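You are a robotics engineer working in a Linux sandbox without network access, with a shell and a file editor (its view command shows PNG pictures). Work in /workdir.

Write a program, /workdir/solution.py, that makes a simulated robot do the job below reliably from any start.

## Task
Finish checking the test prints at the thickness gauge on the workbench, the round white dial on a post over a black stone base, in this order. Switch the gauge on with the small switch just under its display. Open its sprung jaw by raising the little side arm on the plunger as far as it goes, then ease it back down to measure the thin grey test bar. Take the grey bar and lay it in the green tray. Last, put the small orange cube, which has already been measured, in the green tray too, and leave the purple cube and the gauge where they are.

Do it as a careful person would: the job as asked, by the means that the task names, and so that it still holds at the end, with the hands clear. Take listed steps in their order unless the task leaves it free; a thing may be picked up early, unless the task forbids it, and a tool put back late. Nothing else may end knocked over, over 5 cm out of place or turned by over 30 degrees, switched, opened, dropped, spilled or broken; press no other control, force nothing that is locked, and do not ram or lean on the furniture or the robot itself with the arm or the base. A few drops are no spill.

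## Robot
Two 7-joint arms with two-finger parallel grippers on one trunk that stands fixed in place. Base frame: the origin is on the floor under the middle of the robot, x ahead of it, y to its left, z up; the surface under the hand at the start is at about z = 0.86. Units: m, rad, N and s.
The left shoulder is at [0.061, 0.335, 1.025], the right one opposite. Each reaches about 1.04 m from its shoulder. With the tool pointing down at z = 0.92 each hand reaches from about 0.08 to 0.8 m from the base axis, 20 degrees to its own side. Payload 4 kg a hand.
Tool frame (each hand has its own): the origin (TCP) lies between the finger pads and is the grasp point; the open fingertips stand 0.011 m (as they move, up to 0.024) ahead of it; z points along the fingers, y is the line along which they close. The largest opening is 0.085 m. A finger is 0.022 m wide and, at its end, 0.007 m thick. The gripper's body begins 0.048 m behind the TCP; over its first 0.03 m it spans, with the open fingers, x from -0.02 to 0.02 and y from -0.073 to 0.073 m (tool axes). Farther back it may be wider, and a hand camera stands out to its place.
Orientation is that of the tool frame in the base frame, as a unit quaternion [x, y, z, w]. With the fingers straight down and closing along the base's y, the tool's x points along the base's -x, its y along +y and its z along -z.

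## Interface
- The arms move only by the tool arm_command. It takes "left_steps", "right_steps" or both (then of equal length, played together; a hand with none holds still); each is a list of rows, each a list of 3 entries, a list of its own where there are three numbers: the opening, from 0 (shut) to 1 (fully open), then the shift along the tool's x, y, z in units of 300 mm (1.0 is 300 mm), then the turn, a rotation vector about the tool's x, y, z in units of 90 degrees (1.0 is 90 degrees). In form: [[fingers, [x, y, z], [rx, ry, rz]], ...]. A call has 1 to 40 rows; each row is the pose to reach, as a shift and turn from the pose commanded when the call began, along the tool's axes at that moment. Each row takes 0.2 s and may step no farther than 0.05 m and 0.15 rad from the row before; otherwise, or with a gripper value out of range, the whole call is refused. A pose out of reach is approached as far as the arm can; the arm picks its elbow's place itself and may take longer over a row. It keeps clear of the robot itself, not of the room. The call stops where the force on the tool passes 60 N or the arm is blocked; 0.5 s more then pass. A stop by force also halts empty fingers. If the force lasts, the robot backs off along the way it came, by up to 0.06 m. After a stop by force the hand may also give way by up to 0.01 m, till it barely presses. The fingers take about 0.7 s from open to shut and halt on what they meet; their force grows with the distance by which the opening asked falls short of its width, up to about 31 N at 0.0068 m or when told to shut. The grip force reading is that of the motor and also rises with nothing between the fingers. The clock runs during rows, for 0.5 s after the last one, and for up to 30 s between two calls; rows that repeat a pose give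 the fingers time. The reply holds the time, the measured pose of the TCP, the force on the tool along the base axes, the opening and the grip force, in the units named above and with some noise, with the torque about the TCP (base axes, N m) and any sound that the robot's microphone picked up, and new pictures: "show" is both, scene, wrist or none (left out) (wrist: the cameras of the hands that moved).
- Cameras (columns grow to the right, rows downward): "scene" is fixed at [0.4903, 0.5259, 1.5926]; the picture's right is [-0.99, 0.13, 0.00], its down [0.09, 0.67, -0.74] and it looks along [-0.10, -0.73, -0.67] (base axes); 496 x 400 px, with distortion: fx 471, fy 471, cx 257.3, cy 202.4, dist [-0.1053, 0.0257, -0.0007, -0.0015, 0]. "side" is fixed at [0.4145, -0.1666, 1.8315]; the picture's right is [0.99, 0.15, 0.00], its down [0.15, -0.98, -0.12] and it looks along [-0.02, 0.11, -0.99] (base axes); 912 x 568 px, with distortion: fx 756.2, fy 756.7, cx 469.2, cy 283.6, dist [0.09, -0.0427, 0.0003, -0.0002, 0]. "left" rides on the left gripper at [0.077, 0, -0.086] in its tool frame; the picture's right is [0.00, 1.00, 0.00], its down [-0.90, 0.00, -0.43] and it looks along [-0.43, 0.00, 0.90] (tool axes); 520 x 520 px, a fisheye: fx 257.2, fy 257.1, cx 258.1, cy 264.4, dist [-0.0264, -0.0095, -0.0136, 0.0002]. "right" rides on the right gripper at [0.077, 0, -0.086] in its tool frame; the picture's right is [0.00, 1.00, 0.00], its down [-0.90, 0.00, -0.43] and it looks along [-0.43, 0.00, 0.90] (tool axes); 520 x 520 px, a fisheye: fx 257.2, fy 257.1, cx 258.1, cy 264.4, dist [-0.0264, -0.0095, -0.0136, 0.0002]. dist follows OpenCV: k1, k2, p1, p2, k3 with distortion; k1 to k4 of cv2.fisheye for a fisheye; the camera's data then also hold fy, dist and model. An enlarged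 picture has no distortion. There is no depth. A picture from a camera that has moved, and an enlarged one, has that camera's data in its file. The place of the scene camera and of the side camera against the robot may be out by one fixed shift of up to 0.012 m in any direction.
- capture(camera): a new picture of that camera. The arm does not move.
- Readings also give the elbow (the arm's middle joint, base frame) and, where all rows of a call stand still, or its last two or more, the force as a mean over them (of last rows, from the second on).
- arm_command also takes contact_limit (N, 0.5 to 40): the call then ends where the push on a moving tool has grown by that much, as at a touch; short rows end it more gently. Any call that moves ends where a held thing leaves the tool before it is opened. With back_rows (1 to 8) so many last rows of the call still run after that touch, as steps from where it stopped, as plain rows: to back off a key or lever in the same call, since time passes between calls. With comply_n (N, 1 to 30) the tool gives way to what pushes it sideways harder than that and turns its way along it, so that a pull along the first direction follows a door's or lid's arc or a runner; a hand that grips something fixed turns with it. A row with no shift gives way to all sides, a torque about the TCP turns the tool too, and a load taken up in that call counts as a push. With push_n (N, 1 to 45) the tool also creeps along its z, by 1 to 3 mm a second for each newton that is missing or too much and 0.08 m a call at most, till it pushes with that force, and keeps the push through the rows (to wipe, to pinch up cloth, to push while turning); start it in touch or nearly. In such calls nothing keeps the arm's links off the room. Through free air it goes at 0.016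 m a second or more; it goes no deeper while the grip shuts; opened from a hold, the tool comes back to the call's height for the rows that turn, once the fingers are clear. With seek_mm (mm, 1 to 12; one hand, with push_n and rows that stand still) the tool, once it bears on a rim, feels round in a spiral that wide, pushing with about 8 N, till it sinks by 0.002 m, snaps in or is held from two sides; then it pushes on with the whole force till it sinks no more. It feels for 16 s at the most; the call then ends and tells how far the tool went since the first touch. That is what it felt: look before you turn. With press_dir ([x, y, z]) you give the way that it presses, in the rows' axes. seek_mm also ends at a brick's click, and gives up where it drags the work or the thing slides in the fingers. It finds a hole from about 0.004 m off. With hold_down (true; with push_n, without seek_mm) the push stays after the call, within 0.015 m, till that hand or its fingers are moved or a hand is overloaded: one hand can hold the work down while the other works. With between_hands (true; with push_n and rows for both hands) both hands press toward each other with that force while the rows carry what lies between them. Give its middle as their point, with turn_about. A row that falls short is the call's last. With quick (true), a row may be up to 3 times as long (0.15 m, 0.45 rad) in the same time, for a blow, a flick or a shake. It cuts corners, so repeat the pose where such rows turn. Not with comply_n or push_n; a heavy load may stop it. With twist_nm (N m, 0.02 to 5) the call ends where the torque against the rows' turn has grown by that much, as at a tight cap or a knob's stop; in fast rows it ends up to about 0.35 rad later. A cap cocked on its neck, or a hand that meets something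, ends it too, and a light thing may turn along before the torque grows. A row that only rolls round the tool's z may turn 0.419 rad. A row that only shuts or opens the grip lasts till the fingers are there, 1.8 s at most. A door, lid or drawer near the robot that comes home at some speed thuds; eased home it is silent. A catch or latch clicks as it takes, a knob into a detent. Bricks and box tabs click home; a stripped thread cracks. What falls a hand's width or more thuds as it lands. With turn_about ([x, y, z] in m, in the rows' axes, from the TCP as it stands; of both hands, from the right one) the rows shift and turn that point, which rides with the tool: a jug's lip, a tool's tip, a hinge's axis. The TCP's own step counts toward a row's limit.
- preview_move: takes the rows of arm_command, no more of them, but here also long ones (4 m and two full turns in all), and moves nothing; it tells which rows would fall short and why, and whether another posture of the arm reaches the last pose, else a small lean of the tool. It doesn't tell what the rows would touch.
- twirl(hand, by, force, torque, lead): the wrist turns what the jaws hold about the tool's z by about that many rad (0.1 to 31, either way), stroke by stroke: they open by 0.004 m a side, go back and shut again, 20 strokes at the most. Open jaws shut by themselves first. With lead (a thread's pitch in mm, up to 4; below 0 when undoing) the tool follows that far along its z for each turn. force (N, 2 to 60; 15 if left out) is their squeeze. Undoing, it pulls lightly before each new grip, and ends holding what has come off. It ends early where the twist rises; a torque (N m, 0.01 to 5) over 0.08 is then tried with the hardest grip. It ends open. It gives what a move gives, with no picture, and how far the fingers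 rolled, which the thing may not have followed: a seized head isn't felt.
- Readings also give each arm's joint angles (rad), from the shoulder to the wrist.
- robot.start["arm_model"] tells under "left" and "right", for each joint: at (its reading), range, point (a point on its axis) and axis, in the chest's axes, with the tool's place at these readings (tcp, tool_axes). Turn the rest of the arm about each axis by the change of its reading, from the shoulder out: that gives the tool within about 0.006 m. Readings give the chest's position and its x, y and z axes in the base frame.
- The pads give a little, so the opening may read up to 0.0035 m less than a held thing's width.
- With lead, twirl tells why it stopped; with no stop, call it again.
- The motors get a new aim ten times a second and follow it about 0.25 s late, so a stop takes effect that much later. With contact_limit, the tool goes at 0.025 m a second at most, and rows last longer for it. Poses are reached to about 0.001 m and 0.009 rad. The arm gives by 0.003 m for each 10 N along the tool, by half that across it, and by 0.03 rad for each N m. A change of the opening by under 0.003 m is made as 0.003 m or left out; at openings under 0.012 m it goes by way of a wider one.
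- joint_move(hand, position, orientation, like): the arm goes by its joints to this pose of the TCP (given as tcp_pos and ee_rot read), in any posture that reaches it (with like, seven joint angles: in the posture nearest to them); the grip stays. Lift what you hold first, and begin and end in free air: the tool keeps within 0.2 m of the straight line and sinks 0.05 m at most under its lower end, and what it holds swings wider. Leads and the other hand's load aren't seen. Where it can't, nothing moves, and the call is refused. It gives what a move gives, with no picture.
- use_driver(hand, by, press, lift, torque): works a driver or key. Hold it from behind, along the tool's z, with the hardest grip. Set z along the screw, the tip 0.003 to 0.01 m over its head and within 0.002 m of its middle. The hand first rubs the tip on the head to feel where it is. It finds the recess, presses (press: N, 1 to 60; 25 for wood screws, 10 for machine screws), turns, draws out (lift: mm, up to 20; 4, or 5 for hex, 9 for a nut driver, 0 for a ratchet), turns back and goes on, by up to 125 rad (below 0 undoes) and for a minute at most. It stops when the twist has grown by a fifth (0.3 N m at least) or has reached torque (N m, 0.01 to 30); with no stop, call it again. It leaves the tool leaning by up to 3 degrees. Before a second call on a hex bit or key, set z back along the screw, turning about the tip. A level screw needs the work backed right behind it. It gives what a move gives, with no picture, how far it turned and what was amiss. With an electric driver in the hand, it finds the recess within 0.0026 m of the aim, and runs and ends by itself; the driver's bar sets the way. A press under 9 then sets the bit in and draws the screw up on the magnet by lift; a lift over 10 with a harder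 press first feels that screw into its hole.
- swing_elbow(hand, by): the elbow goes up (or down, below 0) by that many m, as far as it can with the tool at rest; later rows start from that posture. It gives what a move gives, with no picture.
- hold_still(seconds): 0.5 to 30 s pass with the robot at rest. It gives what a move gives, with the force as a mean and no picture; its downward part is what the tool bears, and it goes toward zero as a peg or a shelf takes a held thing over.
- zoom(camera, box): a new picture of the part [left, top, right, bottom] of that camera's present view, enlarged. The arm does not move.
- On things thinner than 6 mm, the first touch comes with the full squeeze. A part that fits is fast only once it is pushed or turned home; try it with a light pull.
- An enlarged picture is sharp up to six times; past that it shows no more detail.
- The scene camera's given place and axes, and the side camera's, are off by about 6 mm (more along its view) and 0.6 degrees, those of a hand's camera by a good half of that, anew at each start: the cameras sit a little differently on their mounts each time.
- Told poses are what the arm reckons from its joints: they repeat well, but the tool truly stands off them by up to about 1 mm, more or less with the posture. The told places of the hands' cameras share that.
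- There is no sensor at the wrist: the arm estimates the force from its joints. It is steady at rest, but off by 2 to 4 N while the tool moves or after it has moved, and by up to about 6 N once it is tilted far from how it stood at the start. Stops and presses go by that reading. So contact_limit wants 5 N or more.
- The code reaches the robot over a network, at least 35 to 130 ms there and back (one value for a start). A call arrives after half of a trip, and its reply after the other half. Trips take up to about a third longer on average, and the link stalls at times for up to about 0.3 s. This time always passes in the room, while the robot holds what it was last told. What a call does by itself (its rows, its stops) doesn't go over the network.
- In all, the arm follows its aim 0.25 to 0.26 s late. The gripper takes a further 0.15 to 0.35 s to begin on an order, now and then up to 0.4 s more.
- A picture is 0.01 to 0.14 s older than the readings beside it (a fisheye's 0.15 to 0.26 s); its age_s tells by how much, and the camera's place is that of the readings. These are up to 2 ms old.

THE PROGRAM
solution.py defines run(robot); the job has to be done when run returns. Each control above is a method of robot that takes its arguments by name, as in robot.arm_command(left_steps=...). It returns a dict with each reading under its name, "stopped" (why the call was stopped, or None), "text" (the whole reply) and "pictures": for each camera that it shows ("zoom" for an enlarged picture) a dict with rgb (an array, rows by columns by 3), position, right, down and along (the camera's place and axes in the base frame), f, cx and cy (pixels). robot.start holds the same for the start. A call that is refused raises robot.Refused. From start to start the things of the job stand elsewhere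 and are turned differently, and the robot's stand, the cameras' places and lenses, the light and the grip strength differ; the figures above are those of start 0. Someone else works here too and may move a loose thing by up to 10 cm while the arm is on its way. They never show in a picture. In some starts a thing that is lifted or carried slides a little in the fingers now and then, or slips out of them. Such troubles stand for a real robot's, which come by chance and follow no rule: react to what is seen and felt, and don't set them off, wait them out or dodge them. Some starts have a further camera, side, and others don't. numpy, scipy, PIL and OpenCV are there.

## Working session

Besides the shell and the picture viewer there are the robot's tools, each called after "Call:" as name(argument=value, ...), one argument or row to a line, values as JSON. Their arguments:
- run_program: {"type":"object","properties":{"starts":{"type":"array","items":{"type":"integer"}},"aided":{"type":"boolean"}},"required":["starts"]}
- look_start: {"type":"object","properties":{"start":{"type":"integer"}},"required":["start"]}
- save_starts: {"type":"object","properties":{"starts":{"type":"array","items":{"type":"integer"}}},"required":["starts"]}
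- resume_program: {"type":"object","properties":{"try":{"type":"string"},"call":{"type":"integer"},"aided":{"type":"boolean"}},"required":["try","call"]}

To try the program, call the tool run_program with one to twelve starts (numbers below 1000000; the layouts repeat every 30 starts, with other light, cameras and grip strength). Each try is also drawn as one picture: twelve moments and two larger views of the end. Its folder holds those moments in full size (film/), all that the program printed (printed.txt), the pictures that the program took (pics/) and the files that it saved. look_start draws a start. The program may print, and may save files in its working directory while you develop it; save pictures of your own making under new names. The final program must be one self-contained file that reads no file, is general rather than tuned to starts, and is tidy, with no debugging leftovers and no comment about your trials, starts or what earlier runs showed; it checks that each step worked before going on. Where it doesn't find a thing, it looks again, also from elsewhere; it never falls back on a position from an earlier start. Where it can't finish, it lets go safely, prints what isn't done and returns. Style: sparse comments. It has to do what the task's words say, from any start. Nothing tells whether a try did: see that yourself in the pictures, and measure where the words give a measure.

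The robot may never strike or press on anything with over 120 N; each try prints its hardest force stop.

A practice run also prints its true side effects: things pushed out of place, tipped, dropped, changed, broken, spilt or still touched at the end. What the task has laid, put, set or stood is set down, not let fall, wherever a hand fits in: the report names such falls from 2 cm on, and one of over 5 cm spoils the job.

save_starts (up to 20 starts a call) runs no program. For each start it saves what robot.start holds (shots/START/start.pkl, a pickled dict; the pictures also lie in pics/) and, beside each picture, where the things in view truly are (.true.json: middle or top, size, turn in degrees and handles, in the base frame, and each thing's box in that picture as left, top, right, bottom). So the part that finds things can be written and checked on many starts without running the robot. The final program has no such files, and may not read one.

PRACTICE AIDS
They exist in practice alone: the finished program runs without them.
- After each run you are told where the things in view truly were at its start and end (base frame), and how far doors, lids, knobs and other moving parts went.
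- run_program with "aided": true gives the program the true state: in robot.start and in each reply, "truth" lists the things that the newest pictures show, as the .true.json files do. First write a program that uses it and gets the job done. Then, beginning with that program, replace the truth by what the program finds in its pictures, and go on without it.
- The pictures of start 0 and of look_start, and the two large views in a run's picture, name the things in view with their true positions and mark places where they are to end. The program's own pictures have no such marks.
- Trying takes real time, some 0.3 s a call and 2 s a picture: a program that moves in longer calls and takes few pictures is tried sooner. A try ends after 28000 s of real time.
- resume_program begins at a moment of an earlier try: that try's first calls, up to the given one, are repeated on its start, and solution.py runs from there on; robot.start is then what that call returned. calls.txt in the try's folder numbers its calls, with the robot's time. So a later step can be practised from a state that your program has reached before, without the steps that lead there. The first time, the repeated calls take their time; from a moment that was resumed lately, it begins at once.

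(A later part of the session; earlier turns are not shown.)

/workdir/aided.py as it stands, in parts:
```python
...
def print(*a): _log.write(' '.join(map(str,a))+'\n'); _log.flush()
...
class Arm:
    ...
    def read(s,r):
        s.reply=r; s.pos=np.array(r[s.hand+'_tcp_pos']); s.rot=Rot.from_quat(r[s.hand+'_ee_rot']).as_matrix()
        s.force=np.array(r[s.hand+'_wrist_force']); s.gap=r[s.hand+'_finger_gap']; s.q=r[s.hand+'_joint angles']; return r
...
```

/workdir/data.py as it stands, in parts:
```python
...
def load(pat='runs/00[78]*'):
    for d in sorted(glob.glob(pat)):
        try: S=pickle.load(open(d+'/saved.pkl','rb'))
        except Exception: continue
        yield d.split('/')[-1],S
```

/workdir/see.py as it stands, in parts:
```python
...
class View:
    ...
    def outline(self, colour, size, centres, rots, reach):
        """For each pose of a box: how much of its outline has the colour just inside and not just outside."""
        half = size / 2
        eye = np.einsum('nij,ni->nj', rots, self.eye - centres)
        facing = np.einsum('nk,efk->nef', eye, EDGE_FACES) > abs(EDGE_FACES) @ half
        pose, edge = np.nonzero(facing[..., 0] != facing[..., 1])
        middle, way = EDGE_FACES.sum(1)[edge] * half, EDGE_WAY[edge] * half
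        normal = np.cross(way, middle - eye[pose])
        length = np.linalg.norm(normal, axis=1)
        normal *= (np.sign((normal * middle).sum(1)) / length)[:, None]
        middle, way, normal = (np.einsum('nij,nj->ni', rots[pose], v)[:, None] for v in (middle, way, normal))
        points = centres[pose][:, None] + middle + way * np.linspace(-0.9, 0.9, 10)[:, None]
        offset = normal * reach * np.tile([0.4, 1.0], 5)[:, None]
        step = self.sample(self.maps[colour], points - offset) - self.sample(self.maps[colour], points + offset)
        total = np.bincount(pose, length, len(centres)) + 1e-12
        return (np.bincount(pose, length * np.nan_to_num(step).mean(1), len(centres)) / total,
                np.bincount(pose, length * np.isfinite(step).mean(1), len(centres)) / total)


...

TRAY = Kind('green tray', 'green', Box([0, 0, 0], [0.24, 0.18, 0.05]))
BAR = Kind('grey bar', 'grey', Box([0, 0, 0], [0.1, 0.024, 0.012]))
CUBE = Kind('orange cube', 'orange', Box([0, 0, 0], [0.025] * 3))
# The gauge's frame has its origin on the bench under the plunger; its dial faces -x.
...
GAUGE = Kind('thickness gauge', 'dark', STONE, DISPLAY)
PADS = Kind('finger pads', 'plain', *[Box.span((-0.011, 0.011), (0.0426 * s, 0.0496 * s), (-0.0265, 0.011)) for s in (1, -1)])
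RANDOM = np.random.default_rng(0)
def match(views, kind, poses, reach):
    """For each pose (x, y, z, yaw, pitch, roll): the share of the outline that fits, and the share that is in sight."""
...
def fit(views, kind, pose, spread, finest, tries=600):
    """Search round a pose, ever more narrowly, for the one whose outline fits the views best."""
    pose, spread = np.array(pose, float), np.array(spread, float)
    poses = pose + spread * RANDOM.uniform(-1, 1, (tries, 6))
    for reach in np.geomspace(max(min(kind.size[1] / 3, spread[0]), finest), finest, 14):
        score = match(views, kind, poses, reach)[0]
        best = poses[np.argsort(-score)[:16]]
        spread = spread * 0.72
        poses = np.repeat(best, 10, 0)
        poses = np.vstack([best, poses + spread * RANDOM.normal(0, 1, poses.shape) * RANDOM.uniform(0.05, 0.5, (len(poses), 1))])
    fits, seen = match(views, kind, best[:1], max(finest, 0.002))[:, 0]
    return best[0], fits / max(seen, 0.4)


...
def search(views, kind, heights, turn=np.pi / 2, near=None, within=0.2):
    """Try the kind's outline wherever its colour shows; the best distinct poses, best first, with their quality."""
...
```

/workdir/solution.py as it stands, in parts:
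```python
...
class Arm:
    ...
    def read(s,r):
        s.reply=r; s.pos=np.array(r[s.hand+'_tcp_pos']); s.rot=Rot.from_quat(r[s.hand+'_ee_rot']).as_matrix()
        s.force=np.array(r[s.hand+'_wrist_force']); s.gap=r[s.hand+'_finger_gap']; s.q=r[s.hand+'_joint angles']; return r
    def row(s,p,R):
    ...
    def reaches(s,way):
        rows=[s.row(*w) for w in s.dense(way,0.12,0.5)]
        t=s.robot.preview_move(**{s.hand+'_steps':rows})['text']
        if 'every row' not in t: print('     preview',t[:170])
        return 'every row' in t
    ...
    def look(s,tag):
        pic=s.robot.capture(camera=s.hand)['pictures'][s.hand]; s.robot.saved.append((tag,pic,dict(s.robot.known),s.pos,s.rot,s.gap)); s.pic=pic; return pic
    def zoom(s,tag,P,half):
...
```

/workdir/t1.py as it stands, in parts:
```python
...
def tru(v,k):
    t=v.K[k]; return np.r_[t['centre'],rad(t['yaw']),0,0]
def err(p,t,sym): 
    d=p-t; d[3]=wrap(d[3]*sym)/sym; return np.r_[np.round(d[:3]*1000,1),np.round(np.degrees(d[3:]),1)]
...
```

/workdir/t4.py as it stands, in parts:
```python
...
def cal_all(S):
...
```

```bash
cd /workdir && python - <<'E'
s=open('see.py').read()
s=s.replace("""        offset = normal * reach * np.tile([0.4, 1.0], 5)[:, None]
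""","""        blur = 2.6 * np.linalg.norm(eye, axis=1)[pose, None, None] / self.focal[0]
        offset = normal * np.maximum(reach, blur) * np.tile([0.4, 1.0], 5)[:, None]
""")
s=s.replace("fits, seen = match(views, kind, best[:1], max(finest, 0.002))[:, 0]\n    return best[0], fits / max(seen, 0.4)","fits, seen = match(views, kind, best[:1], max(finest, 0.0025))[:, 0]\n    return best[0], float(fits / max(seen, 0.4))")
open('see.py','w').write(s)
E
cat > t5.py <<'E'
from t4 import *
def whichhand(S,g):
    return 'L' if abs(g.g('cube1').pic['f']-g.g('park').pic['f'])<1e-6 and abs(g.g('cube1').pic['cx']-g.g('park').pic['cx'])<1e-6 and abs(g.g('rdown').pic['cx']-g.g('park').pic['cx'])>1e-6 else None
for name,S in load():
    g=cal_all(S); 
    v=g('survey'); c=v.K['thickness gauge lifter']['centre']; t=np.array([c[0],c[1]+0.021,0.86,0,0,0])
    f=search([v],GAUGE,(0.0175,0.0175),0.4)
    print(name[-7:],'gauge',[round(x[1],2) for x in f[:2]],end=' ')
    v=g('frontz'); p,q=fit([v],GAUGE,f[0][0],[0.015,0.015,0.006,0.15,0,0],0.001); print(err(p,t,1)[:4],round(q,2),end=' ')
    vs=[g('bar1'),g('bar2z')]; t=tru(vs[1],'printed test bar')
    p,q=fit(vs,BAR,t+[0.01,0.005,-0.01,0.1,0,0],[0.025,0.02,0.025,0.3,0.4,0.5],0.001,3000); print('bar',err(p,t,2),round(q,2),end=' ')
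    p[2]=t[2]; p[4:]=0
    p,q=fit(vs,BAR,p,[0.008,0.008,0,0.1,0,0],0.001); print(err(p,t,2)[[0,1,3]],round(q,2))
    for h in 'LR':
        vs=[g('cube1',h),g('cube1z',h)]; t=tru(vs[1],'orange')
        p,q=fit(vs,CUBE,t+[0.006,0.005,0.005,0.4,0,0],[0.015,0.015,0.015,0.8,0.3,0.3],0.001,3000); print('    cube',h,err(p,t,4),round(q,2),end=' ')
        p[2]=0.8725; p[4:]=0
        p,q=fit(vs,CUBE,p,[0.008,0.008,0,0.2,0,0],0.001); print(err(p,t,4)[[0,1,3]],round(q,2),end='')
    print()
E
python t5.py; grep -h "cube by" runs/008*/log.txt | cut -c1-14 | tr '\n' ' '
```

```text
_start1 gauge [0.55, 0.31] [-1.6  0.5  1.9  0.1] 0.78 bar [  1.7  -3.9   3.8   0.5   2.3 -14.1] 0.81 [ 5.1 -3.4  0.6] 0.74
    cube L [  7.    1.1  -0.7  -5.7 -10.    9.6] 0.93 [5.3 0.5 1.2] 0.8    cube R [-5.  -0.5  7.8  1.3  5.2 -0.1] 0.97 [-3.2  2.2  0.7] 0.97
start22 gauge [0.61, 0.27] [-2.6  1.   0.6  0. ] 0.79 bar [ 5.9 -4.7  7.3  0.4  2.5 -7.6] 0.67 [12.5 -6.1 -0.3] 0.58
    cube L [-0.8 -3.8 10.4  2.8  1.5  6.7] 0.94 [ 2.7 -3.9 -0.4] 0.65    cube R [-2.2  1.1 -2.4  2.4  0.2  5.6] 0.94 [-3.6  0.8  0.1] 0.95
start15 gauge [0.38, 0.35] [-2.6  0.3 -0.2  0.1] 0.65 bar [  1.6  -1.1  -1.   -0.2   0.6 -13.4] 0.78 [-1.4 -1.4 -0.4] 0.81
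    cube L [ -6.5   2.4  -0.3  -3.6 -10.1  -3.1] 0.89 [-5.9  3.1 -0.6] 0.87    cube R [ 0.1  2.1  0.4  3.4  5.7 -0.4] 0.92 [-0.2  1.9 -0.2] 0.91
start17 gauge [0.35, 0.28] [-1.2  0.5  0.3 -0.2] 0.55 bar [ 5.6 -0.1 -1.5 -0.2 -0.3  9.1] 0.91 [ 4.4  0.1 -0.2] 0.93
    cube L [ 4.9 -4.3  2.4  2.9 -3.6  0.4] 0.93 [ 5.5 -4.9  1.2] 0.91    cube R [-1.1  0.8 -0.  -0.1  1.8  0.3] 0.92 [-1.2  1.1  1.3] 0.93
_start2 gauge [0.48, 0.31] [-1.4 -0.4  0.2  0.4] 0.62 bar [ 1.7 -0.1  2.2  0.5 -1.7  3.9] 0.84 [4.9 0.  0.6] 0.84
    cube L [ 1.3 -0.   6.9  1.2  6.2  1.7] 0.93 [2.2 2.4 0.6] 0.94    cube R [-0.6 -2.6 -3.9 -2.5 -2.8  7. ] 0.93 [-1.9 -3.9  0.3] 0.94
start24 gauge [0.54, 0.3] [0.  1.  2.2 0.1] 0.71 bar [ 9.9 -0.8 -3.6 -0.5  0.8 13.7] 0.76 [ 5.1 -0.2 -0.4] 0.8
    cube L [7.8 0.4 4.6 3.4 3.2 8.4] 0.94 [ 8.8 -1.2 -0.6] 0.81    cube R [-0.9 -0.4 -0.5 -2.5  2.1 -4.9] 0.93 [-0.9  0.3 -0.4] 0.93
start25 gauge [0.57, 0.23] [-1.9 -0.8  0.9 -0.5] 0.77 bar [ 4.4  0.3  2.5  0.1 -0.7  0.1] 0.93 [7.7 0.3 0.3] 0.9
    cube L [ 4.8  1.6  5.2  0.8 -2.  -4.5] 0.95 [ 6.2 -0.  -0. ] 0.94    cube R [-1.   0.5 -3.1 -2.3  5.4  1.3] 0.93 [-1.8  2.  -0.1] 0.95
start28 gauge [0.48, 0.31] [-1.8  0.1  0.5  0.3] 0.67 bar [ 9.3 -1.9  0.9 -0.3  0.9 15.1] 0.81 [10.5 -2.1 -0.4] 0.78
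    cube L [-0.3  0.7  4.6 -4.  -6.5 -3.8] 0.89 [1.1 1.6 0. ] 0.8    cube R [-1.1  1.7  0.5  1.2  4.9  1.2] 0.86 [-0.9  1.1 -0.2] 0.88
_start3 gauge [0.5, 0.31] [-2.8  0.1  1.5  0.4] 0.71 bar [ 5.4 -0.7  3.5 -0.3 -0.9 11.4] 0.79 [10.  -0.7 -0.3] 0.77
    cube L [ 1.3  0.1  3.4 -0.3 -2.9  0.1] 0.97 [2.3 0.3 0.6] 0.97    cube R [ -7.6  -2.9  -3.8  -8.7  17.2 -13.1] 0.89 [-9.8 -3.8 -0.2] 0.79
_start5 gauge [0.52, 0.29] [1.4 1.4 0.2 0.1] 0.58 bar [-4.6  1.   3.1  0.  -1.6  6.6] 0.85 [-0.   1.5  0.1] 0.85
    cube L [ 0.8  1.3 -3.7  3.1  6.4 -2.7] 0.93 [-0.8  0.4  0.3] 0.94    cube R [-7.8  1.4  7.5  0.6 -1.1  4.4] 0.96 [-5.   2.4  0.2] 0.93
_start7 gauge [0.39, 0.33] [-1.6  0.7  0.   0.3] 0.64 bar [-6.4 -0.8  7.9  0.1 -4.1  9.8] 0.84 [ 5.4 -0.2  0. ] 0.86
    cube L [ 1.8  1.4  3.6  0.2 -3.1  1.1] 0.91 [2.8 2.1 0.2] 0.91    cube R [-0.8 -2.5  3.8  0.9 -1.4  3.9] 0.9 [ 0.7 -2.   0.4] 0.9
_start9 gauge [0.41, 0.34] [-1.8 -0.9  0.7  0.2] 0.71 bar [-8.5 -0.7 -0.9 -0.  -0.9 -1.9] 0.84 [-10.   -0.9  -0. ] 0.78
    cube L [ -9.7   3.7 -12.4  -3.9  -9.1  -8.8] 0.92 [-12.6   7.8  -0.5] 0.92    cube R [-2.3 -1.8 -1.2 -2.8 -6.1 -2.3] 0.92 [-2.3 -0.9 -1.1] 0.93
cube by right  cube by right  cube by left [ cube by right  cube by right  cube by right  cube by left [ cube by left [ cube by left [ cube by right  
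```

```bash
cd /workdir && for f in runs/008*/log.txt; do echo -n "$(basename $(dirname $f)) "; grep -E "^lift |^    [0-9] " $f | awk '{ if($1=="lift") printf "f0 %s f1 %s z %s |",$2,$3,$4; else {gsub(/[\[\]]/," "); printf " %s:%s",$2*1000,$5} }'; echo; done; python - <<'E'
import pickle,numpy as np
from scipy.spatial.transform import Rotation as Rot
L=[];R=[]
for s in range(40):
    d=pickle.load(open(f'shots/{s}/start.pkl','rb'))
    L.append(np.r_[d['left_tcp_pos'],d['left_ee_rot'],d['left_joint angles'],d['left_finger_gap']]);R.append(np.r_[d['right_tcp_pos'],d['right_ee_rot'],d['right_joint angles'],d['right_finger_gap']])
np.set_printoptions(suppress=True,linewidth=200,precision=2)
for A in (L,R): print(np.min(A,0));print(np.max(A,0))
print([j['range'] for j in d['arm_model']['left']['joints']] if 'joints' in d['arm_model']['left'] else d['arm_model']['left'])
E
cat kin.py | head -50; grep -h "joints\|carried" runs/008*/log.txt | head -24
```

```text
008_start15 f0 1.4 f1 -5.1 z 0.9866 | 0.8:-5.2 1.8:-5.3 3.9:-6.2 5.2:-5.5 5.6:-5.9 5.9:-8.1 5.9:-9.6
008_start17 f0 -0.8 f1 -8.2 z 0.9879 | 1.4:-7.9 1.8:-8.4 3.2:-7.3 4.4:-8.8 4.5:-9.4 4.5:-11.2 4.6:-12.6
008_start2 f0 -0.8 f1 -8.1 z 0.9863 | 1.8:-9. 2.7:-8.8 3.3:-8.9 4.8:-9. 5.6:-9.2 6.3:-9.1 6.3:-10.3 6.4:-11.7 6.4:-14.8
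008_start24 f0 0.1 f1 -9.2 z 0.9867 | 1.2:-9.2 2:-9.2 2.6:-9.6 3.2:-9.6 4.4:-10. 6.1:-10.5 6.6:-10.5 7:-11.1 7.1:-13.3
008_start25 f0 1.0 f1 -7.0 z 0.9881 | 1.7:-7. 2.1:-7. 3.2:-6.9 4.2:-7.2 4.3:-9.8 4.3:-11.3
008_start28 f0 -2.7 f1 -9.3 z 0.9885 | 0.8:-9.8 2.1:-10. 3:-10.1 3.7:-10.3 4.1:-12.8 4.2:-13.4
008_start3 f0 1.8 f1 -3.3 z 0.9887 | 0.9:-3.9 1.9:-4.2 2.7:-4.5 3.9:-4.9 4:-6.5 4.1:-8.7
008_start5 f0 2.5 f1 -5.8 z 0.9879 | 0.9:-6.1 2.4:-6.8 2.9:-6.9 4.2:-7.6 4.2:-9.8
008_start7 f0 -1.1 f1 -10.4 z 0.9883 | 0.6:-10.6 1.7:-10.5 2.4:-10.7 3:-10.8 4:-11.8 4.1:-12.6 4.1:-13.6 4.5:-15.1
008_start9 f0 0.4 f1 -8.6 z 0.9888 | 1.5:-8.4 2.3:-8.1 2.8:-8.2 4.1:-9.3 4.1:-10.6 4.2:-11.9 4.2:-13.2
[ 0.33  0.06  1.11 -0.    1.   -0.   -0.   -0.66  0.01 -1.51  1.04 -0.01  1.54  2.32  0.09]
[0.46 0.25 1.2  0.   1.   0.   0.   0.7  0.46 0.03 1.49 0.46 1.81 2.88 0.09]
[ 0.3  -0.3   1.11 -0.    1.   -0.   -0.   -0.79 -0.37 -1.53  1.16 -0.    1.52  2.46  0.09]
[ 0.44 -0.09  1.23  0.    1.    0.    0.    2.33  0.37  1.61  1.59  0.37  1.91  2.67  0.09]
{'at': [-0.08412, 0.24155, -0.64054, 1.27793, 0.14451, 1.66801, 2.61346], 'range': [[-3.05433, 3.05433], [-2.19911, 2.19911], [-3.05433, 3.05433], [0.03491, 2.53073], [-3.05433, 3.05433], [-2.04204, 2.04204], [-3.05433, 3.05433]], 'point': [[0.06, 0.33, -0.1284], [0.0595, 0.3354, 0.0], [0.1092, 0.3459, 0.2043], [0.156, 0.3448, 0.4095], [0.332, 0.2348, 0.4305], [0.4229, 0.1815, 0.4408], [0.4228, 0.1814, 0.2733]], 'axis': [[0.0, 0.0, -1.0], [-0.0841, 0.9965, 0.0], [0.2383, 0.0201, 0.971], [0.5108, 0.8477, -0.1429], [0.8596, -0.5017, 0.0968], [0.504, 0.8637, 0.0004], [0.0, 0.0004, -1.0]], 'slides': [False, False, False, False, False, False, False], 'tcp': [0.4228, 0.1815, 0.1313], 'tool_axes': [[-1.0, 0.0, 0.0], [0.0, 1.0, 0.0004], [0.0, 0.0004, -1.0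]]}
import numpy as np, pickle
from scipy.spatial.transform import Rotation as Rot
from lib import frame
def aim(pitch,yaw=0):
    p,y=np.radians([pitch,yaw]); return np.array([np.cos(p)*np.cos(y),np.cos(p)*np.sin(y),-np.sin(p)])
class Kin:
    def __init__(s,start,hand):
        m=start['arm_model'][hand]; s.m={k:np.array(v) for k,v in m.items()}; s.c=np.array(start['chest position'])
    def fk(s,q):
        R=np.eye(3); t=np.zeros(3); pts=[];ax=[]
        for i in range(7):
            p=R@s.m['point'][i]+t; a=R@s.m['axis'][i]; a/=np.linalg.norm(a); pts.append(p+s.c); ax.append(a)
            Q=Rot.from_rotvec(a*(q[i]-s.m['at'][i])).as_matrix()
            R=Q@R; t=Q@(t-p)+p
        return R@s.m['tcp']+t+s.c, R@s.m['tool_axes'].T, np.array(pts), np.array(ax)
    def ik(s,p,R,q,n=200):
        q=np.array(q,float)
        for _ in range(n):
            P,Q,pts,ax=s.fk(q)
            e=np.r_[p-P,0.3*Rot.from_matrix(R@Q.T).as_rotvec()]
            if np.linalg.norm(e)<2e-4: break
            J=np.r_[np.cross(ax,P-pts).T,0.3*ax.T]
            dq=J.T@np.linalg.solve(J@J.T+1e-4*np.eye(6),e)
            q+=dq*min(1,0.2/np.abs(dq).max())
        return q,np.linalg.norm(e)
if __name__=='__main__':
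    np.set_printoptions(precision=3,suppress=True,linewidth=150)
    for st in (0,22,28):
        d=pickle.load(open(f'shots/{st}/start.pkl','rb'))
        k=Kin(d,'right')
        q0,_=k.ik(np.array([0.36,-0.2,1.2]),frame([0,0,-1],[-1,0,0]),d['right_joint angles'])
        q1,e=k.ik(np.array([0.5,-0.1,1.15]),frame(aim(20),[0,0,1]),[0.5,0.5,-0.5,2.2,-1,-1.4,0.6]); print(q0,q1,e)
        for t in np.linspace(0,1,7):
            P,R,pts,_=k.fk(q0+(q1-q0)*t); print('  ',P,R[:,2],pts[3])
    for p in ([0.66,-0.07,1.0],[0.7,-0.11,0.945],[0.75,-0.16,0.945],[0.75,-0.02,1.0],[0.6,-0.26,0.945],[0.6,0.08,1.0]):
        q,e=k.ik(np.array(p),frame(aim(15),[0,0,1]),q1); print(p,q,e,k.fk(q)[2][[3,5]].ravel())
joints [0.234, 0.115, -0.236, 2.466, -0.147, -0.927, 0.11]
joints [0.405, 0.122, -0.066, 1.232, 0.009, 1.785, 2.667]
carried True 0.0239 422.0 [0.66, 0.541, -0.19, 1.429, 0.562, 1.391, 1.058]
carried True 0.0248 182.0 [1.065, 0.918, 0.469, 0.641, -0.365, 1.634, -0.75]
joints [0.223, 0.119, -0.258, 2.466, -0.169, -0.932, 0.122]
joints [0.424, 0.12, -0.044, 1.237, 0.005, 1.782, 2.672]
carried True 0.024 169.00000000000003 [0.365, 0.302, 0.421, 1.826, 0.0, 1.515, 0.262]
joints [0.169, 0.126, -0.318, 2.466, -0.176, -0.944, 0.131]
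joints [0.374, 0.126, -0.101, 1.23, 0.01, 1.787, 2.669]
carried True 0.024 70.00000000000001 [1.044, 0.429, -0.115, 1.606, 0.38, 1.478, 0.661]
carried True 0.0249 100.0 [1.794, 0.588, 1.386, 1.721, -0.595, 1.342, 1.101]
joints [0.208, 0.12, -0.267, 2.468, -0.157, -0.934, 0.113]
joints [0.414, 0.122, -0.054, 1.232, 0.005, 1.785, 2.674]
carried True 0.0 63.999999999999986 [0.911, 0.061, 0.374, 2.211, 0.56, 0.998, 1.15]
joints [0.246, 0.113, -0.229, 2.464, -0.159, -0.922, 0.11]
joints [0.389, 0.126, -0.087, 1.23, 0.012, 1.789, 2.669]
carried True 0.0241 366.99999999999994 [1.129, 0.003, -0.145, 2.168, 0.592, 0.963, 1.405]
carried False 0.0 292.0 [0.738, 0.391, 0.096, 1.566, -0.04, 1.185, 1.522]
joints [0.283, 0.115, -0.19, 2.468, -0.154, -0.93, 0.106]
joints [0.408, 0.124, -0.066, 1.232, 0.01, 1.785, 2.67]
carried True 0.0239 357.0 [1.421, 0.405, 0.005, 1.644, 0.555, 1.058, 1.51]
carried True 0.0248 282.0 [0.651, 0.173, 0.202, 1.873, -0.031, 1.096, 1.342]
joints [0.168, 0.122, -0.312, 2.466, -0.164, -0.934, 0.124]
joints [0.405, 0.12, -0.068, 1.236, 0.01, 1.782, 2.667]
```

```bash
cd /workdir && cat > main.py <<'E'
"""Switch the thickness gauge on, work its plunger, then lay the grey bar and the orange cube in the green tray."""
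import itertools

import cv2
import numpy as np
from scipy.spatial.transform import Rotation as Rot

BENCH = 0.86
UP = np.array([0.0, 0.0, 1.0])
OPEN = 0.085
RANDOM = np.random.default_rng(0)
rad = np.radians
norm = np.linalg.norm


class Setback(Exception):
    """A step did not work."""


# ---------------------------------------------------------------- geometry

def ramp(value, zero, one):
    return np.clip((value - zero) / (one - zero), 0, 1)


def turned(yaw, pitch=0.0, roll=0.0):
    return Rot.from_euler('ZYX', [yaw, pitch, roll]).as_matrix()


def hanging(yaw, tilt=0.0):
    """Fingers down and leaning forward by tilt, camera on the near side."""
    return turned(yaw, np.pi - tilt)


def level(yaw, dip):
    """Fingers forward and dipping a little, camera on top."""
    return Rot.from_euler('ZYZ', [yaw, np.pi / 2 + dip, np.pi]).as_matrix()


def densely(start, way, step, angle):
    poses = []
    for (p0, r0), (p1, r1) in zip([start] + way, way):
        turn = Rot.from_matrix(r0.T @ r1).as_rotvec()
        count = int(max(norm(p1 - p0) / step, norm(turn) / angle)) + 1
        poses += [(p0 + (p1 - p0) * s, r0 @ Rot.from_rotvec(turn * s).as_matrix())
                  for s in np.arange(1, count + 1) / count]
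    return poses


class Box:
    def __init__(self, centre, size, rot=np.eye(3)):
        self.centre, self.size, self.rot = np.array(centre, float), np.array(size, float), rot

    @classmethod
    def span(cls, x, y, z):
        ends = np.array([x, y, z])
        return cls(ends.mean(1), abs(ends[:, 1] - ends[:, 0]))

    def placed(self, pos, rot):
        return Box(pos + rot @ self.centre, self.size, rot @ self.rot)

    def local(self, points):
        return (points - self.centre) @ self.rot

    def extent(self, direction):
        return abs(direction @ self.rot) @ self.size / 2

    def over(self, point):
        return (abs(self.local(point)) < self.size / 2)[:2].all()

    def distance(self, points):
        out = abs(self.local(points)) - self.size / 2
        return norm(np.maximum(out, 0), axis=-1) + np.minimum(out.max(-1), 0)

    def blocks(self, eye, rays, margin):
        start, way = self.local(eye), rays @ self.rot + 1e-9
        half = self.size / 2 + margin
        a, b = (-half - start) / way, (half - start) / way
        return np.maximum(np.minimum(a, b).max(-1), 0) < np.maximum(a, b).min(-1)

    def skin(self):
        step = 0.008 if self.size.min() < 0.03 else 0.018
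        grid = np.array(list(itertools.product(*[np.linspace(-1, 1, int(s / step) + 2) for s in self.size])))
        return self.centre + (grid[abs(grid).max(1) == 1] * self.size / 2) @ self.rot.T


# ---------------------------------------------------------------- shapes

class Kind:
    """A thing to look for: boxes of one colour. Its pose is (x, y, z, yaw, pitch, roll)."""

    def __init__(self, name, colour, *parts):
        self.name, self.colour, self.parts, self.size = name, colour, parts, parts[0].size

    def at(self, pose):
        return self.parts[0].placed(pose[:3], turned(*pose[3:]))


BAR = Kind('grey bar', 'grey', Box([0, 0, 0], [0.1, 0.024, 0.012]))
CUBE = Kind('orange cube', 'orange', Box([0, 0, 0], [0.025] * 3))
TRAY = Kind('green tray', 'green', Box([0, 0, 0], [0.24, 0.18, 0.05]))
TRAY_FLOOR = BENCH + 0.003
TRAY_WALLS = [wall for s in (1, -1) for wall in (Box([s * 0.117, 0, 0], [0.006, 0.18, 0.05]),
                                                 Box([0, s * 0.087, 0], [0.24, 0.006, 0.05]))]

# The gauge's frame has its origin on the bench under the plunger; the dial faces -x.
STONE = Box.span((-0.055, 0.104), (-0.059, 0.059), (0, 0.035))
DISPLAY = Box.span((-0.0165, -0.015), (-0.0245, 0.0245), (0.189, 0.2068))
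GAUGE = Kind('thickness gauge', 'dark', STONE, DISPLAY)
SIDE_ARM_REST, SIDE_ARM_TOP = 0.102, 0.1375
GAUGE_SOLIDS = [
    Box.span((-0.055, 0.105), (-0.06, 0.06), (0, 0.025)),  # the stone, low enough to let fingertips near its top
    Box.span((-0.007, 0.007), (-0.007, 0.007), (0.035, 0.155)),  # plunger
    Box.span((-0.005, 0.005), (-0.07, 0), (0.088, 0.112)),  # side arm
    Box.span((-0.017, 0.016), (-0.034, 0.034), (0.152, 0.22)),  # dial
    Box.span((-0.042, -0.015), (-0.009, 0.009), (0.165, 0.187)),  # switch
    Box.span((0.016, 0.1), (-0.015, 0.015), (0.035, 0.24)),  # post
    Box.span((-0.045, 0.3), (0.13, 0.9), (0, 0.5)),  # the equipment on either side
    Box.span((-0.045, 0.3), (-0.9, -0.13), (0, 0.5)),
]

PADS = Kind('finger pads', 'plain',
            *[Box.span((-0.011, 0.011), (0.0426 * s, 0.0496 * s), (-0.0265, 0.011)) for s in (1, -1)])
WRIST = [Box.span((0.03, 0.1), (-0.025, 0.025), (-0.12, -0.085)),
         Box.span((-0.055, -0.03), (-0.025, 0.025), (-0.122, -0.085)),
         Box.span((-0.045, 0.077), (-0.045, 0.045), (-0.165, -0.144)),
         Box.span((-0.04, 0.04), (-0.04, 0.04), (-0.33, -0.2))]


def fingertip(gap):
    return 0.024 - 0.013 * (gap / OPEN) ** 2


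def gripper(gap):
    tip, pad = fingertip(gap), gap / 2
    boxes = [Box.span((-0.034, 0.034), (-0.04, 0.04), (-0.2, -0.063))]
    for s in (1, -1):
        boxes += [Box.span((-0.011, 0.011), (s * pad, s * (pad + 0.008)), (tip - 0.036, tip)),
                  Box.span((-0.013, 0.013), (s * pad, s * (pad + 0.015)), (tip - 0.04, tip - 0.012)),
                  Box.span((-0.018, 0.018), (s * max(pad - 0.008, 0), s * (pad + 0.027)), (-0.06, tip - 0.04)),
                  Box.span((-0.02, 0.02), (s * 0.025, s * (0.062 + gap / 8)), (-0.1, -0.048))]
    return boxes


def hand_points(gap, *held):
    return np.vstack([box.skin() for box in gripper(gap) + WRIST + list(held)])


# ---------------------------------------------------------------- seeing

# The twelve edges of a box: the axis along each, and the normals of the two faces that meet in it.
EDGES = list(itertools.product(range(3), (-1, 1), (-1, 1)))
EDGE_WAY = np.array([np.eye(3)[k] for k, _, _ in EDGES])
EDGE_FACES = np.array([[s * np.eye(3)[k - 2], t * np.eye(3)[k - 1]] for k, s, t in EDGES])


class View:
    """A hand camera's picture, with its colours taken relative to the bench's wood."""

    def __init__(self, pic, offset, hidden_by, wood=None):
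        self.eye = np.array(pic['position']) + offset
        self.axes = np.array([pic['right'], pic['down'], pic['along']])
        self.focal = np.array([pic['f'], pic.get('fy', pic['f'])])
        self.middle = np.array([pic['cx'], pic['cy']])
        self.lens = pic['dist'] if pic.get('model') == 'fisheye' else None
        rows, cols = self.shape = pic['rgb'].shape[:2]
        grid = np.dstack(np.meshgrid(np.arange(1.5, cols, 4), np.arange(1.5, rows, 4)))
        self.rays = self.ray(grid)
        self.known = ~self.covered(hidden_by, 0.003)
        if self.lens is not None:
            self.known &= self.full(norm(grid - self.middle, axis=2) < 0.485 * rows)
        rgb = cv2.GaussianBlur(np.asarray(pic['rgb'], np.float32), (0, 0), 0.7) + 6
        tone = np.log(np.dstack([rgb[..., 0] / rgb[..., 1], rgb[..., 2] / rgb[..., 1], rgb.mean(2)]))
        self.wood = self.wood_tone(tone) if wood is None else wood
        red, blue, light = (tone - self.wood).transpose(2, 0, 1)
        shade = np.minimum(light, 0)
        green = ramp(red, -0.5, -0.8) * ramp(blue, 0.3, 0.1)
        grey = (ramp(blue - red - 0.15 * shade, 0.21, 0.33) * ramp(light, -0.95, -0.6)
                * ramp(red, -0.48, -0.36) * ramp(red, 0.08, 0.0) * ramp(blue, 0.65, 0.5))
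        maps = {
            'light': light,
            'green': green,
            'grey': grey,
            'orange': ramp(red + 0.2 * shade, 0.11, 0.21) * ramp(blue + 0.15 * red, 0.03, -0.03),
            'dark': ramp(light - 0.5 * np.clip(blue - red, 0, 0.5), -0.7, -1.2),
            'plain': np.maximum(grey, ramp(light, -0.4, -0.9)) * (1 - green),
            'wood': (abs(red + 0.15 * shade) < 0.17) & (abs(blue - 0.1 * shade) < 0.18) & (light > -1.1),
        }
        self.maps = {name: np.where(self.known, m, np.nan).astype(np.float32) for name, m in maps.items()}

    def wood_tone(self, tone):
        ground = self.on_plane(self.rays, BENCH)
        bench = self.full((abs(ground[..., 0] - 0.5) < 0.3) & (abs(ground[..., 1]) < 0.6)) & self.known
        woody = bench & (abs(tone[..., 0] - 0.26) < 0.24) & (abs(tone[..., 1] + 0.37) < 0.27) & (tone[..., 2] > 3.7)
        return np.median(tone[woody if woody.sum() > 500 else self.known], axis=0)

    def bend(self, angle):
        return angle * np.polyval([*self.lens[::-1], 1], angle ** 2)

    def project(self, points):
        cam = (points - self.eye) @ self.axes.T
        if self.lens is None:
            flat = cam[..., :2] / np.maximum(cam[..., 2:], 1e-6)
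        else:
            off = norm(cam[..., :2], axis=-1, keepdims=True) + 1e-9
            flat = cam[..., :2] / off * self.bend(np.minimum(np.arctan2(off, cam[..., 2:]), 1.3))
        return flat * self.focal + self.middle

    def ray(self, pixels):
        flat = (pixels - self.middle) / self.focal
        if self.lens is not None:
            off = norm(flat, axis=-1, keepdims=True) + 1e-9
            angles = np.linspace(0, 1.3, 80)
            flat = flat / off * np.tan(np.interp(off, self.bend(angles), angles))
        return np.concatenate([flat, np.ones_like(flat[..., :1])], -1) @ self.axes

    def on_plane(self, rays, z):
        return self.eye + rays * (z - self.eye[2]) / np.minimum(rays[..., 2:], -1e-6)

    def full(self, coarse):
        return cv2.resize(coarse.astype(np.float32), self.shape[::-1]) > 0.5

    def covered(self, boxes, margin):
        mask = np.zeros(self.rays.shape[:2], bool)
        for box in boxes:
            mask |= box.blocks(self.eye, self.rays, margin)
        return self.full(mask)

    def sample(self, name, points):
        pixels = self.project(points).astype(np.float32)
        values = cv2.remap(self.maps[name], pixels.reshape(-1, pixels.shape[-2], 2), None, cv2.INTER_LINEAR,
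                           borderValue=np.nan)
        return values.reshape(pixels.shape[:-1])

    def outline(self, colour, size, centres, rots, reach):
        """For each pose of a box: the share of its outline where the colour ends, and the share that is in sight."""
        half = size / 2
        eye = np.einsum('nij,ni->nj', rots, self.eye - centres)
        facing = np.einsum('nk,efk->nef', eye, EDGE_FACES) > abs(EDGE_FACES) @ half
        pose, edge = np.nonzero(facing[..., 0] != facing[..., 1])
        middle, way = EDGE_FACES.sum(1)[edge] * half, EDGE_WAY[edge] * half
        normal = np.cross(way, middle - eye[pose])
        length = norm(normal, axis=1)
        normal *= (np.sign((normal * middle).sum(1)) / length)[:, None]
        middle, way, normal = (np.einsum('nij,nj->ni', rots[pose], v)[:, None] for v in (middle, way, normal))
        points = centres[pose][:, None] + middle + way * np.linspace(-0.9, 0.9, 10)[:, None]
        blur = 2.6 * norm(eye, axis=1)[pose, None, None] / self.focal[0]
        offset = normal * np.maximum(reach, blur) * np.tile([0.4, 1.0], 5)[:, None]
        step = self.sample(colour, points - offset) - self.sample(colour, points + offset)
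        total = np.bincount(pose, length, len(centres)) + 1e-12
        return [np.bincount(pose, length * part.mean(1), len(centres)) / total
                for part in (np.nan_to_num(step), np.isfinite(step))]

    def mark_free(self, tray, known_things):
        """Map how far each pixel is from anything that stands on the bench or lies in the tray."""
        free = (self.maps['wood'] > 0.5) | (self.maps['green'] > 0.3) & self.covered([tray], 0.004)
        free |= self.covered(known_things, 0.004) & self.known
        free = cv2.morphologyEx(free.astype(np.uint8), cv2.MORPH_CLOSE, np.ones((3, 3), np.uint8))
        self.maps['room'] = cv2.distanceTransform(free, cv2.DIST_L2, 5)

    def room(self, points):
        return np.nan_to_num(self.sample('room', points)) * norm(points - self.eye, axis=1) / self.focal[0]


def match(views, kind, poses, reach):
    if len(poses) > 4000:
        return np.hstack([match(views, kind, some, reach) for some in np.array_split(poses, 2)])
    rots = Rot.from_euler('ZYX', poses[:, 3:]).as_matrix()
    return np.mean([view.outline(kind.colour, part.size, poses[:, :3] + rots @ part.centre, rots, reach)
                    for view in views for part in kind.parts], axis=0)


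def fit(views, kind, pose, spread, finest=0.001, tries=1500):
    """Search round a pose, ever more narrowly, for the outline that fits best; gives the pose and its quality."""
    spread = np.array(spread, float)
    poses = pose + spread * RANDOM.uniform(-1, 1, (tries, 6))
    for reach in np.geomspace(max(min(kind.size[1] / 3, spread[0]), finest), finest, 16):
        best = poses[np.argsort(-match(views, kind, poses, reach)[0])[:16]]
        spread = spread * 0.76
        moves = spread * RANDOM.normal(size=(160, 6)) * RANDOM.uniform(0.05, 0.5, (160, 1))
        poses = np.vstack([best, np.repeat(best, 10, 0) + moves])
    fits, seen = match(views, kind, best[:1], max(finest, 0.0025))[:, 0]
    return best[0], float(fits / max(seen, 0.4))


def search(views, kind, heights, near=(0.5, 0.0), within=0.62, turn=np.pi / 2):
    """Try the outline wherever the kind's colour shows; gives distinct (pose, quality), the best first."""
    points = [np.empty((0, 3))]
    for view in views:
        rows, cols = np.nonzero(view.maps[kind.colour] > 0.6)
        if len(rows):
            pick = RANDOM.integers(len(rows), size=60000)
            points.append(view.on_plane(view.ray(np.c_[cols[pick], rows[pick]]),
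                                        BENCH + RANDOM.uniform(*heights, (len(pick), 1))))
    points = np.vstack(points)
    points = points[(norm(points[:, :2] - near[:2], axis=1) < within) & (abs(points[:, 0] - 0.52) < 0.38)]
    points = RANDOM.permutation(points)[:12000]
    if not len(points):
        return []
    poses = np.c_[points - kind.parts[0].centre, RANDOM.uniform(-turn, turn, len(points)), np.zeros((len(points), 2))]
    reach = min(kind.size[1] / 4, 0.015)
    poses = poses[np.argsort(-match(views, kind, poses, reach)[0])]
    loose = float(heights[1] > heights[0])
    spread = [2 * reach, 2 * reach, 0.012 * loose, 0.3, 0.4 * loose, 0.3 * loose]
    found = []
    while len(poses) and len(found) < 5:
        found.append(fit(views, kind, poses[0], spread, 0.003, 300))
        poses = poses[norm(poses[:, :2] - poses[0, :2], axis=1) > 0.02 + 0.3 * kind.size[0]]
    return sorted(found, key=lambda one: -one[1])


# ---------------------------------------------------------------- the arms

class Arm:
    """One arm. A stance is (position, yaw, tilt) of the hanging hand; a way is a list of (position, rotation)."""

    def __init__(self, robot, hand):
        self.robot, self.hand = robot, hand
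        self.side = 1 if hand == 'left' else -1
        self.shoulder = np.array([0.061, 0.335 * self.side, 1.025])
        self.grip, self.held = 1.0, None
        self.mount, self.mount_quality = np.zeros(3), 0.3
        self.read(robot.start)

    def read(self, reply):
        self.pos = np.array(reply[self.hand + '_tcp_pos'])
        self.rot = Rot.from_quat(reply[self.hand + '_ee_rot']).as_matrix()
        self.force = np.array(reply[self.hand + '_wrist_force'])
        self.gap = reply[self.hand + '_finger_gap']
        self.stopped = reply.get('stopped')

    def row(self, pos, rot):
        turn = Rot.from_matrix(self.rot.T @ rot).as_rotvec()
        return [self.grip, (self.rot.T @ (pos - self.pos) / 0.3).tolist(), (turn / (np.pi / 2)).tolist()]

    def command(self, rows, **limits):
        self.read(self.robot.arm_command(**{self.hand + '_steps': rows}, **limits))
        if self.held is not None and self.gap < 0.006:
            self.held = None
            raise Setback('it slipped out of the fingers')

    def attempt(self, way, step=0.035, rest=0, **limits):
        """Follow a way; tells whether the hand got to its end."""
        poses = densely((self.pos, self.rot), way, step, 0.12) + way[-1:] * rest
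        while poses:
            rows = []
            while poses and len(rows) < 40 and Rot.from_matrix(self.rot.T @ poses[0][1]).magnitude() < 2.8:
                rows.append(self.row(*poses.pop(0)))
            if not rows:
                return False
            self.command(rows, **limits)
            if self.stopped:
                return False
        pos, rot = way[-1]
        return norm(self.pos - pos) < 0.008 and Rot.from_matrix(self.rot.T @ rot).magnitude() < 0.08

    def follow(self, way, **how):
        if not self.attempt(way, **how):
            raise Setback(f'the {self.hand} hand did not get through ({self.stopped or "out of reach"})')

    def shift(self, by, **how):
        return self.attempt([(self.pos + by, self.rot)], **how)

    def fingers(self, gap):
        self.grip, self.held = min(gap / OPEN, 1.0), None
        self.command([[self.grip, [0, 0, 0], [0, 0, 0]]] * 3)

    def repose(self, pos, rot, like):
        self.read(self.robot.joint_move(hand=self.hand, position=list(pos), like=like,
                                        orientation=Rot.from_matrix(rot).as_quat().tolist()))
        if norm(self.pos - pos) > 0.01:
            raise Setback(f'the {self.hand} arm could not change its posture')

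    def reaches(self, way):
        rows = [self.row(*pose) for pose in way]
        return len(rows) <= 40 and 'every row' in self.robot.preview_move(**{self.hand + '_steps': rows})['text']

    def azimuth(self, pos):
        return np.arctan2(pos[1] - self.shoulder[1], pos[0] - self.shoulder[0])

    def wound(self, pos, yaw):
        """The hand's turn outward from the line of the arm; the last joint can't carry it across that line."""
        return (self.side * (yaw - self.azimuth(pos)) + 0.1) % (2 * np.pi) - 0.1

    def stance(self, pos, wound, tilt):
        return np.array(pos), self.azimuth(pos) + self.side * wound, tilt

    def now(self):
        return self.pos, np.arctan2(-self.rot[0, 1], self.rot[1, 1]), np.arctan2(-self.rot[2, 0], -self.rot[2, 2])

    def strain(self, pos, yaw, tilt):
        """How awkward a stance is for this arm; infinite where it can't be taken."""
        wrist = pos - 0.31 * hanging(yaw, tilt)[:, 2] - self.shoulder
        wound = self.wound(pos, yaw)
        if not (0.3 < norm(wrist) < 0.72 and wrist[0] > 0.08 and rad(15) < wound < rad(340)):
            return np.inf
        return (0.3 * ramp(norm(wrist), 0.62, 0.72) + 0.3 * ramp(norm(wrist[:2]), 0.25, 0.1)
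                + 0.2 * ramp(wound, rad(28), rad(15)) + 0.05 * wound)

    def route(self, start, goal, lag=1.0):
        """The way between two stances; with lag above 1 the turn comes before the travel, below 1 after it."""
        (p0, yaw0, tilt0), (p1, yaw1, tilt1) = start, goal
        w0, w1 = self.wound(p0, yaw0), self.wound(p1, yaw1)
        count = int(max(abs(w1 - w0) / 0.6, norm(p1 - p0) / 0.12)) + 1
        stances = [self.stance(p0 + (p1 - p0) * s ** lag, w0 + (w1 - w0) * s, tilt0 + (tilt1 - tilt0) * s)
                   for s in np.arange(1, count + 1) / count]
        return [(pos, hanging(yaw, tilt)) for pos, yaw, tilt in stances]

    def shape(self):
        return [box.placed(self.pos, self.rot) for box in gripper(self.gap) + ([self.held] if self.held else [])]

    def look(self):
        return View(self.robot.capture(camera=self.hand)['pictures'][self.hand], self.rot @ self.mount, self.shape())

    def zoom(self, view, point, radius, hidden_by=None):
        half = int(np.clip(radius / norm(point - view.eye) * view.focal[0], 44, 150))
        u, v = (int(c) for c in np.clip(view.project(point), half, np.array(view.shape[::-1]) - half - 1))
        pic = self.robot.zoom(camera=self.hand, box=[u - half, v - half, u + half, v + half])['pictures']['zoom']
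        return View(pic, self.rot @ self.mount, self.shape() if hidden_by is None else hidden_by, view.wood)

    def calibrate(self):
        """Find how the camera sits on its mount from where it sees the open finger pads."""
        view = self.zoom(self.look(), self.pos, 0.06, hidden_by=[])
        true = np.r_[self.pos, Rot.from_matrix(self.rot).as_euler('ZYX')]
        seen, quality = fit([view], PADS, true, [0.016, 0.016, 0.016, 0, 0, 0], 0.0008, 3000)
        if quality > self.mount_quality:
            self.mount, self.mount_quality = self.mount + (true - seen)[:3] @ self.rot, quality
        return self.mount_quality > 0.5


# ---------------------------------------------------------------- the job

class Grasp:
    """A way to hold a thing, in a frame that has x along the thing and z up from it."""

    def __init__(self, thing, axis, along, lean):
        self.yaw, self.slope, self.lean = np.arctan2(axis[1], axis[0]), np.arcsin(axis[2]), lean
        frame = turned(self.yaw, -self.slope)
        self.width, self.depth = 2 * thing.extent(frame[:, 1]), thing.extent(frame[:, 2])
        self.opening = self.width + 0.018
        sink = (self.depth - 0.002 - 0.011 * abs(np.sin(lean))) / np.cos(lean)
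        self.offset = np.array([along, 0, 0]) + (sink - fingertip(self.width)) * hanging(0, lean)[:, 2]
        self.stance = thing.centre + frame @ self.offset, self.yaw, self.slope + lean
        self.pos, self.rot = self.stance[0], hanging(*self.stance[1:])
        self.held = thing.placed(-self.pos @ self.rot, self.rot.T)

    def back(self, distance):
        return (self.pos - distance * self.rot[:, 2], *self.stance[1:])

    def laid(self, spot, yaw):
        return spot + turned(yaw) @ self.offset + self.depth * UP, yaw, self.lean


class Job:
    LOOKOUTS = [((0.36, 0.18, 1.22), 15), ((0.44, 0.3, 1.2), 10), ((0.47, 0.14, 1.16), 5)]
    PARKED = (0.3, 0.45, 1.2)
    GAUGE_LOOKOUTS = [(0.48, -0.07, 1.13), (0.52, 0.03, 1.15), (0.54, -0.16, 1.15)]
    HOVER, CARRY = 0.07, 0.08

    def __init__(self, robot):
        self.left, self.right = self.arms = Arm(robot, 'left'), Arm(robot, 'right')
        self.gauge = self.tray = self.reading = None
        self.views = []

    # ---- moving about

    def at_gauge(self, x, y, z):
        return np.r_[self.gauge[:2], BENCH] + turned(self.gauge[3]) @ [x, y, z]

    def from_gauge(self, points):
        return (points - self.at_gauge(0, 0, 0)) @ turned(self.gauge[3])

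    def clearance(self, points, way):
        """The least room that points of the tool frame have at these poses."""
        points = np.vstack([pos + points @ rot.T for pos, rot in way])
        solids = [box.placed(self.at_gauge(0, 0, 0), turned(self.gauge[3])) for box in GAUGE_SOLIDS]
        solids += [wall.placed(self.tray[:3], turned(self.tray[3])) for wall in TRAY_WALLS]
        room = min(points[:, 2].min() - BENCH + 0.012, *(box.distance(points).min() for box in solids))
        low = points[points[:, 2] < BENCH + 0.036][:30000]
        if len(low):
            room = min(room, np.max([view.room(low) for view in self.views], axis=0).min())
        return room

    def mark_free(self, *things):
        for view in self.views:
            view.mark_free(TRAY.at(self.tray), [GAUGE.at(self.gauge), *things])

    def clear_route(self, arm, start, goal, points):
        for lag in (1, 3, 0.35):
            way = arm.route(start, goal, lag)
            if self.clearance(points, densely((start[0], hanging(*start[1:])), way, 0.03, 0.25)) > 0.005:
                return way

    def withdraw(self, arm, pos, tilt):
        """Back out and up from the work, then go to a high place on the arm's own side."""
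        if arm.pos[2] < BENCH + 0.14:
            arm.shift(-arm.rot[:, 2] * (BENCH + 0.15 - arm.pos[2]), step=0.025)
        goal = arm.stance(np.multiply(pos, [1, arm.side, 1]), rad(30), rad(tilt))
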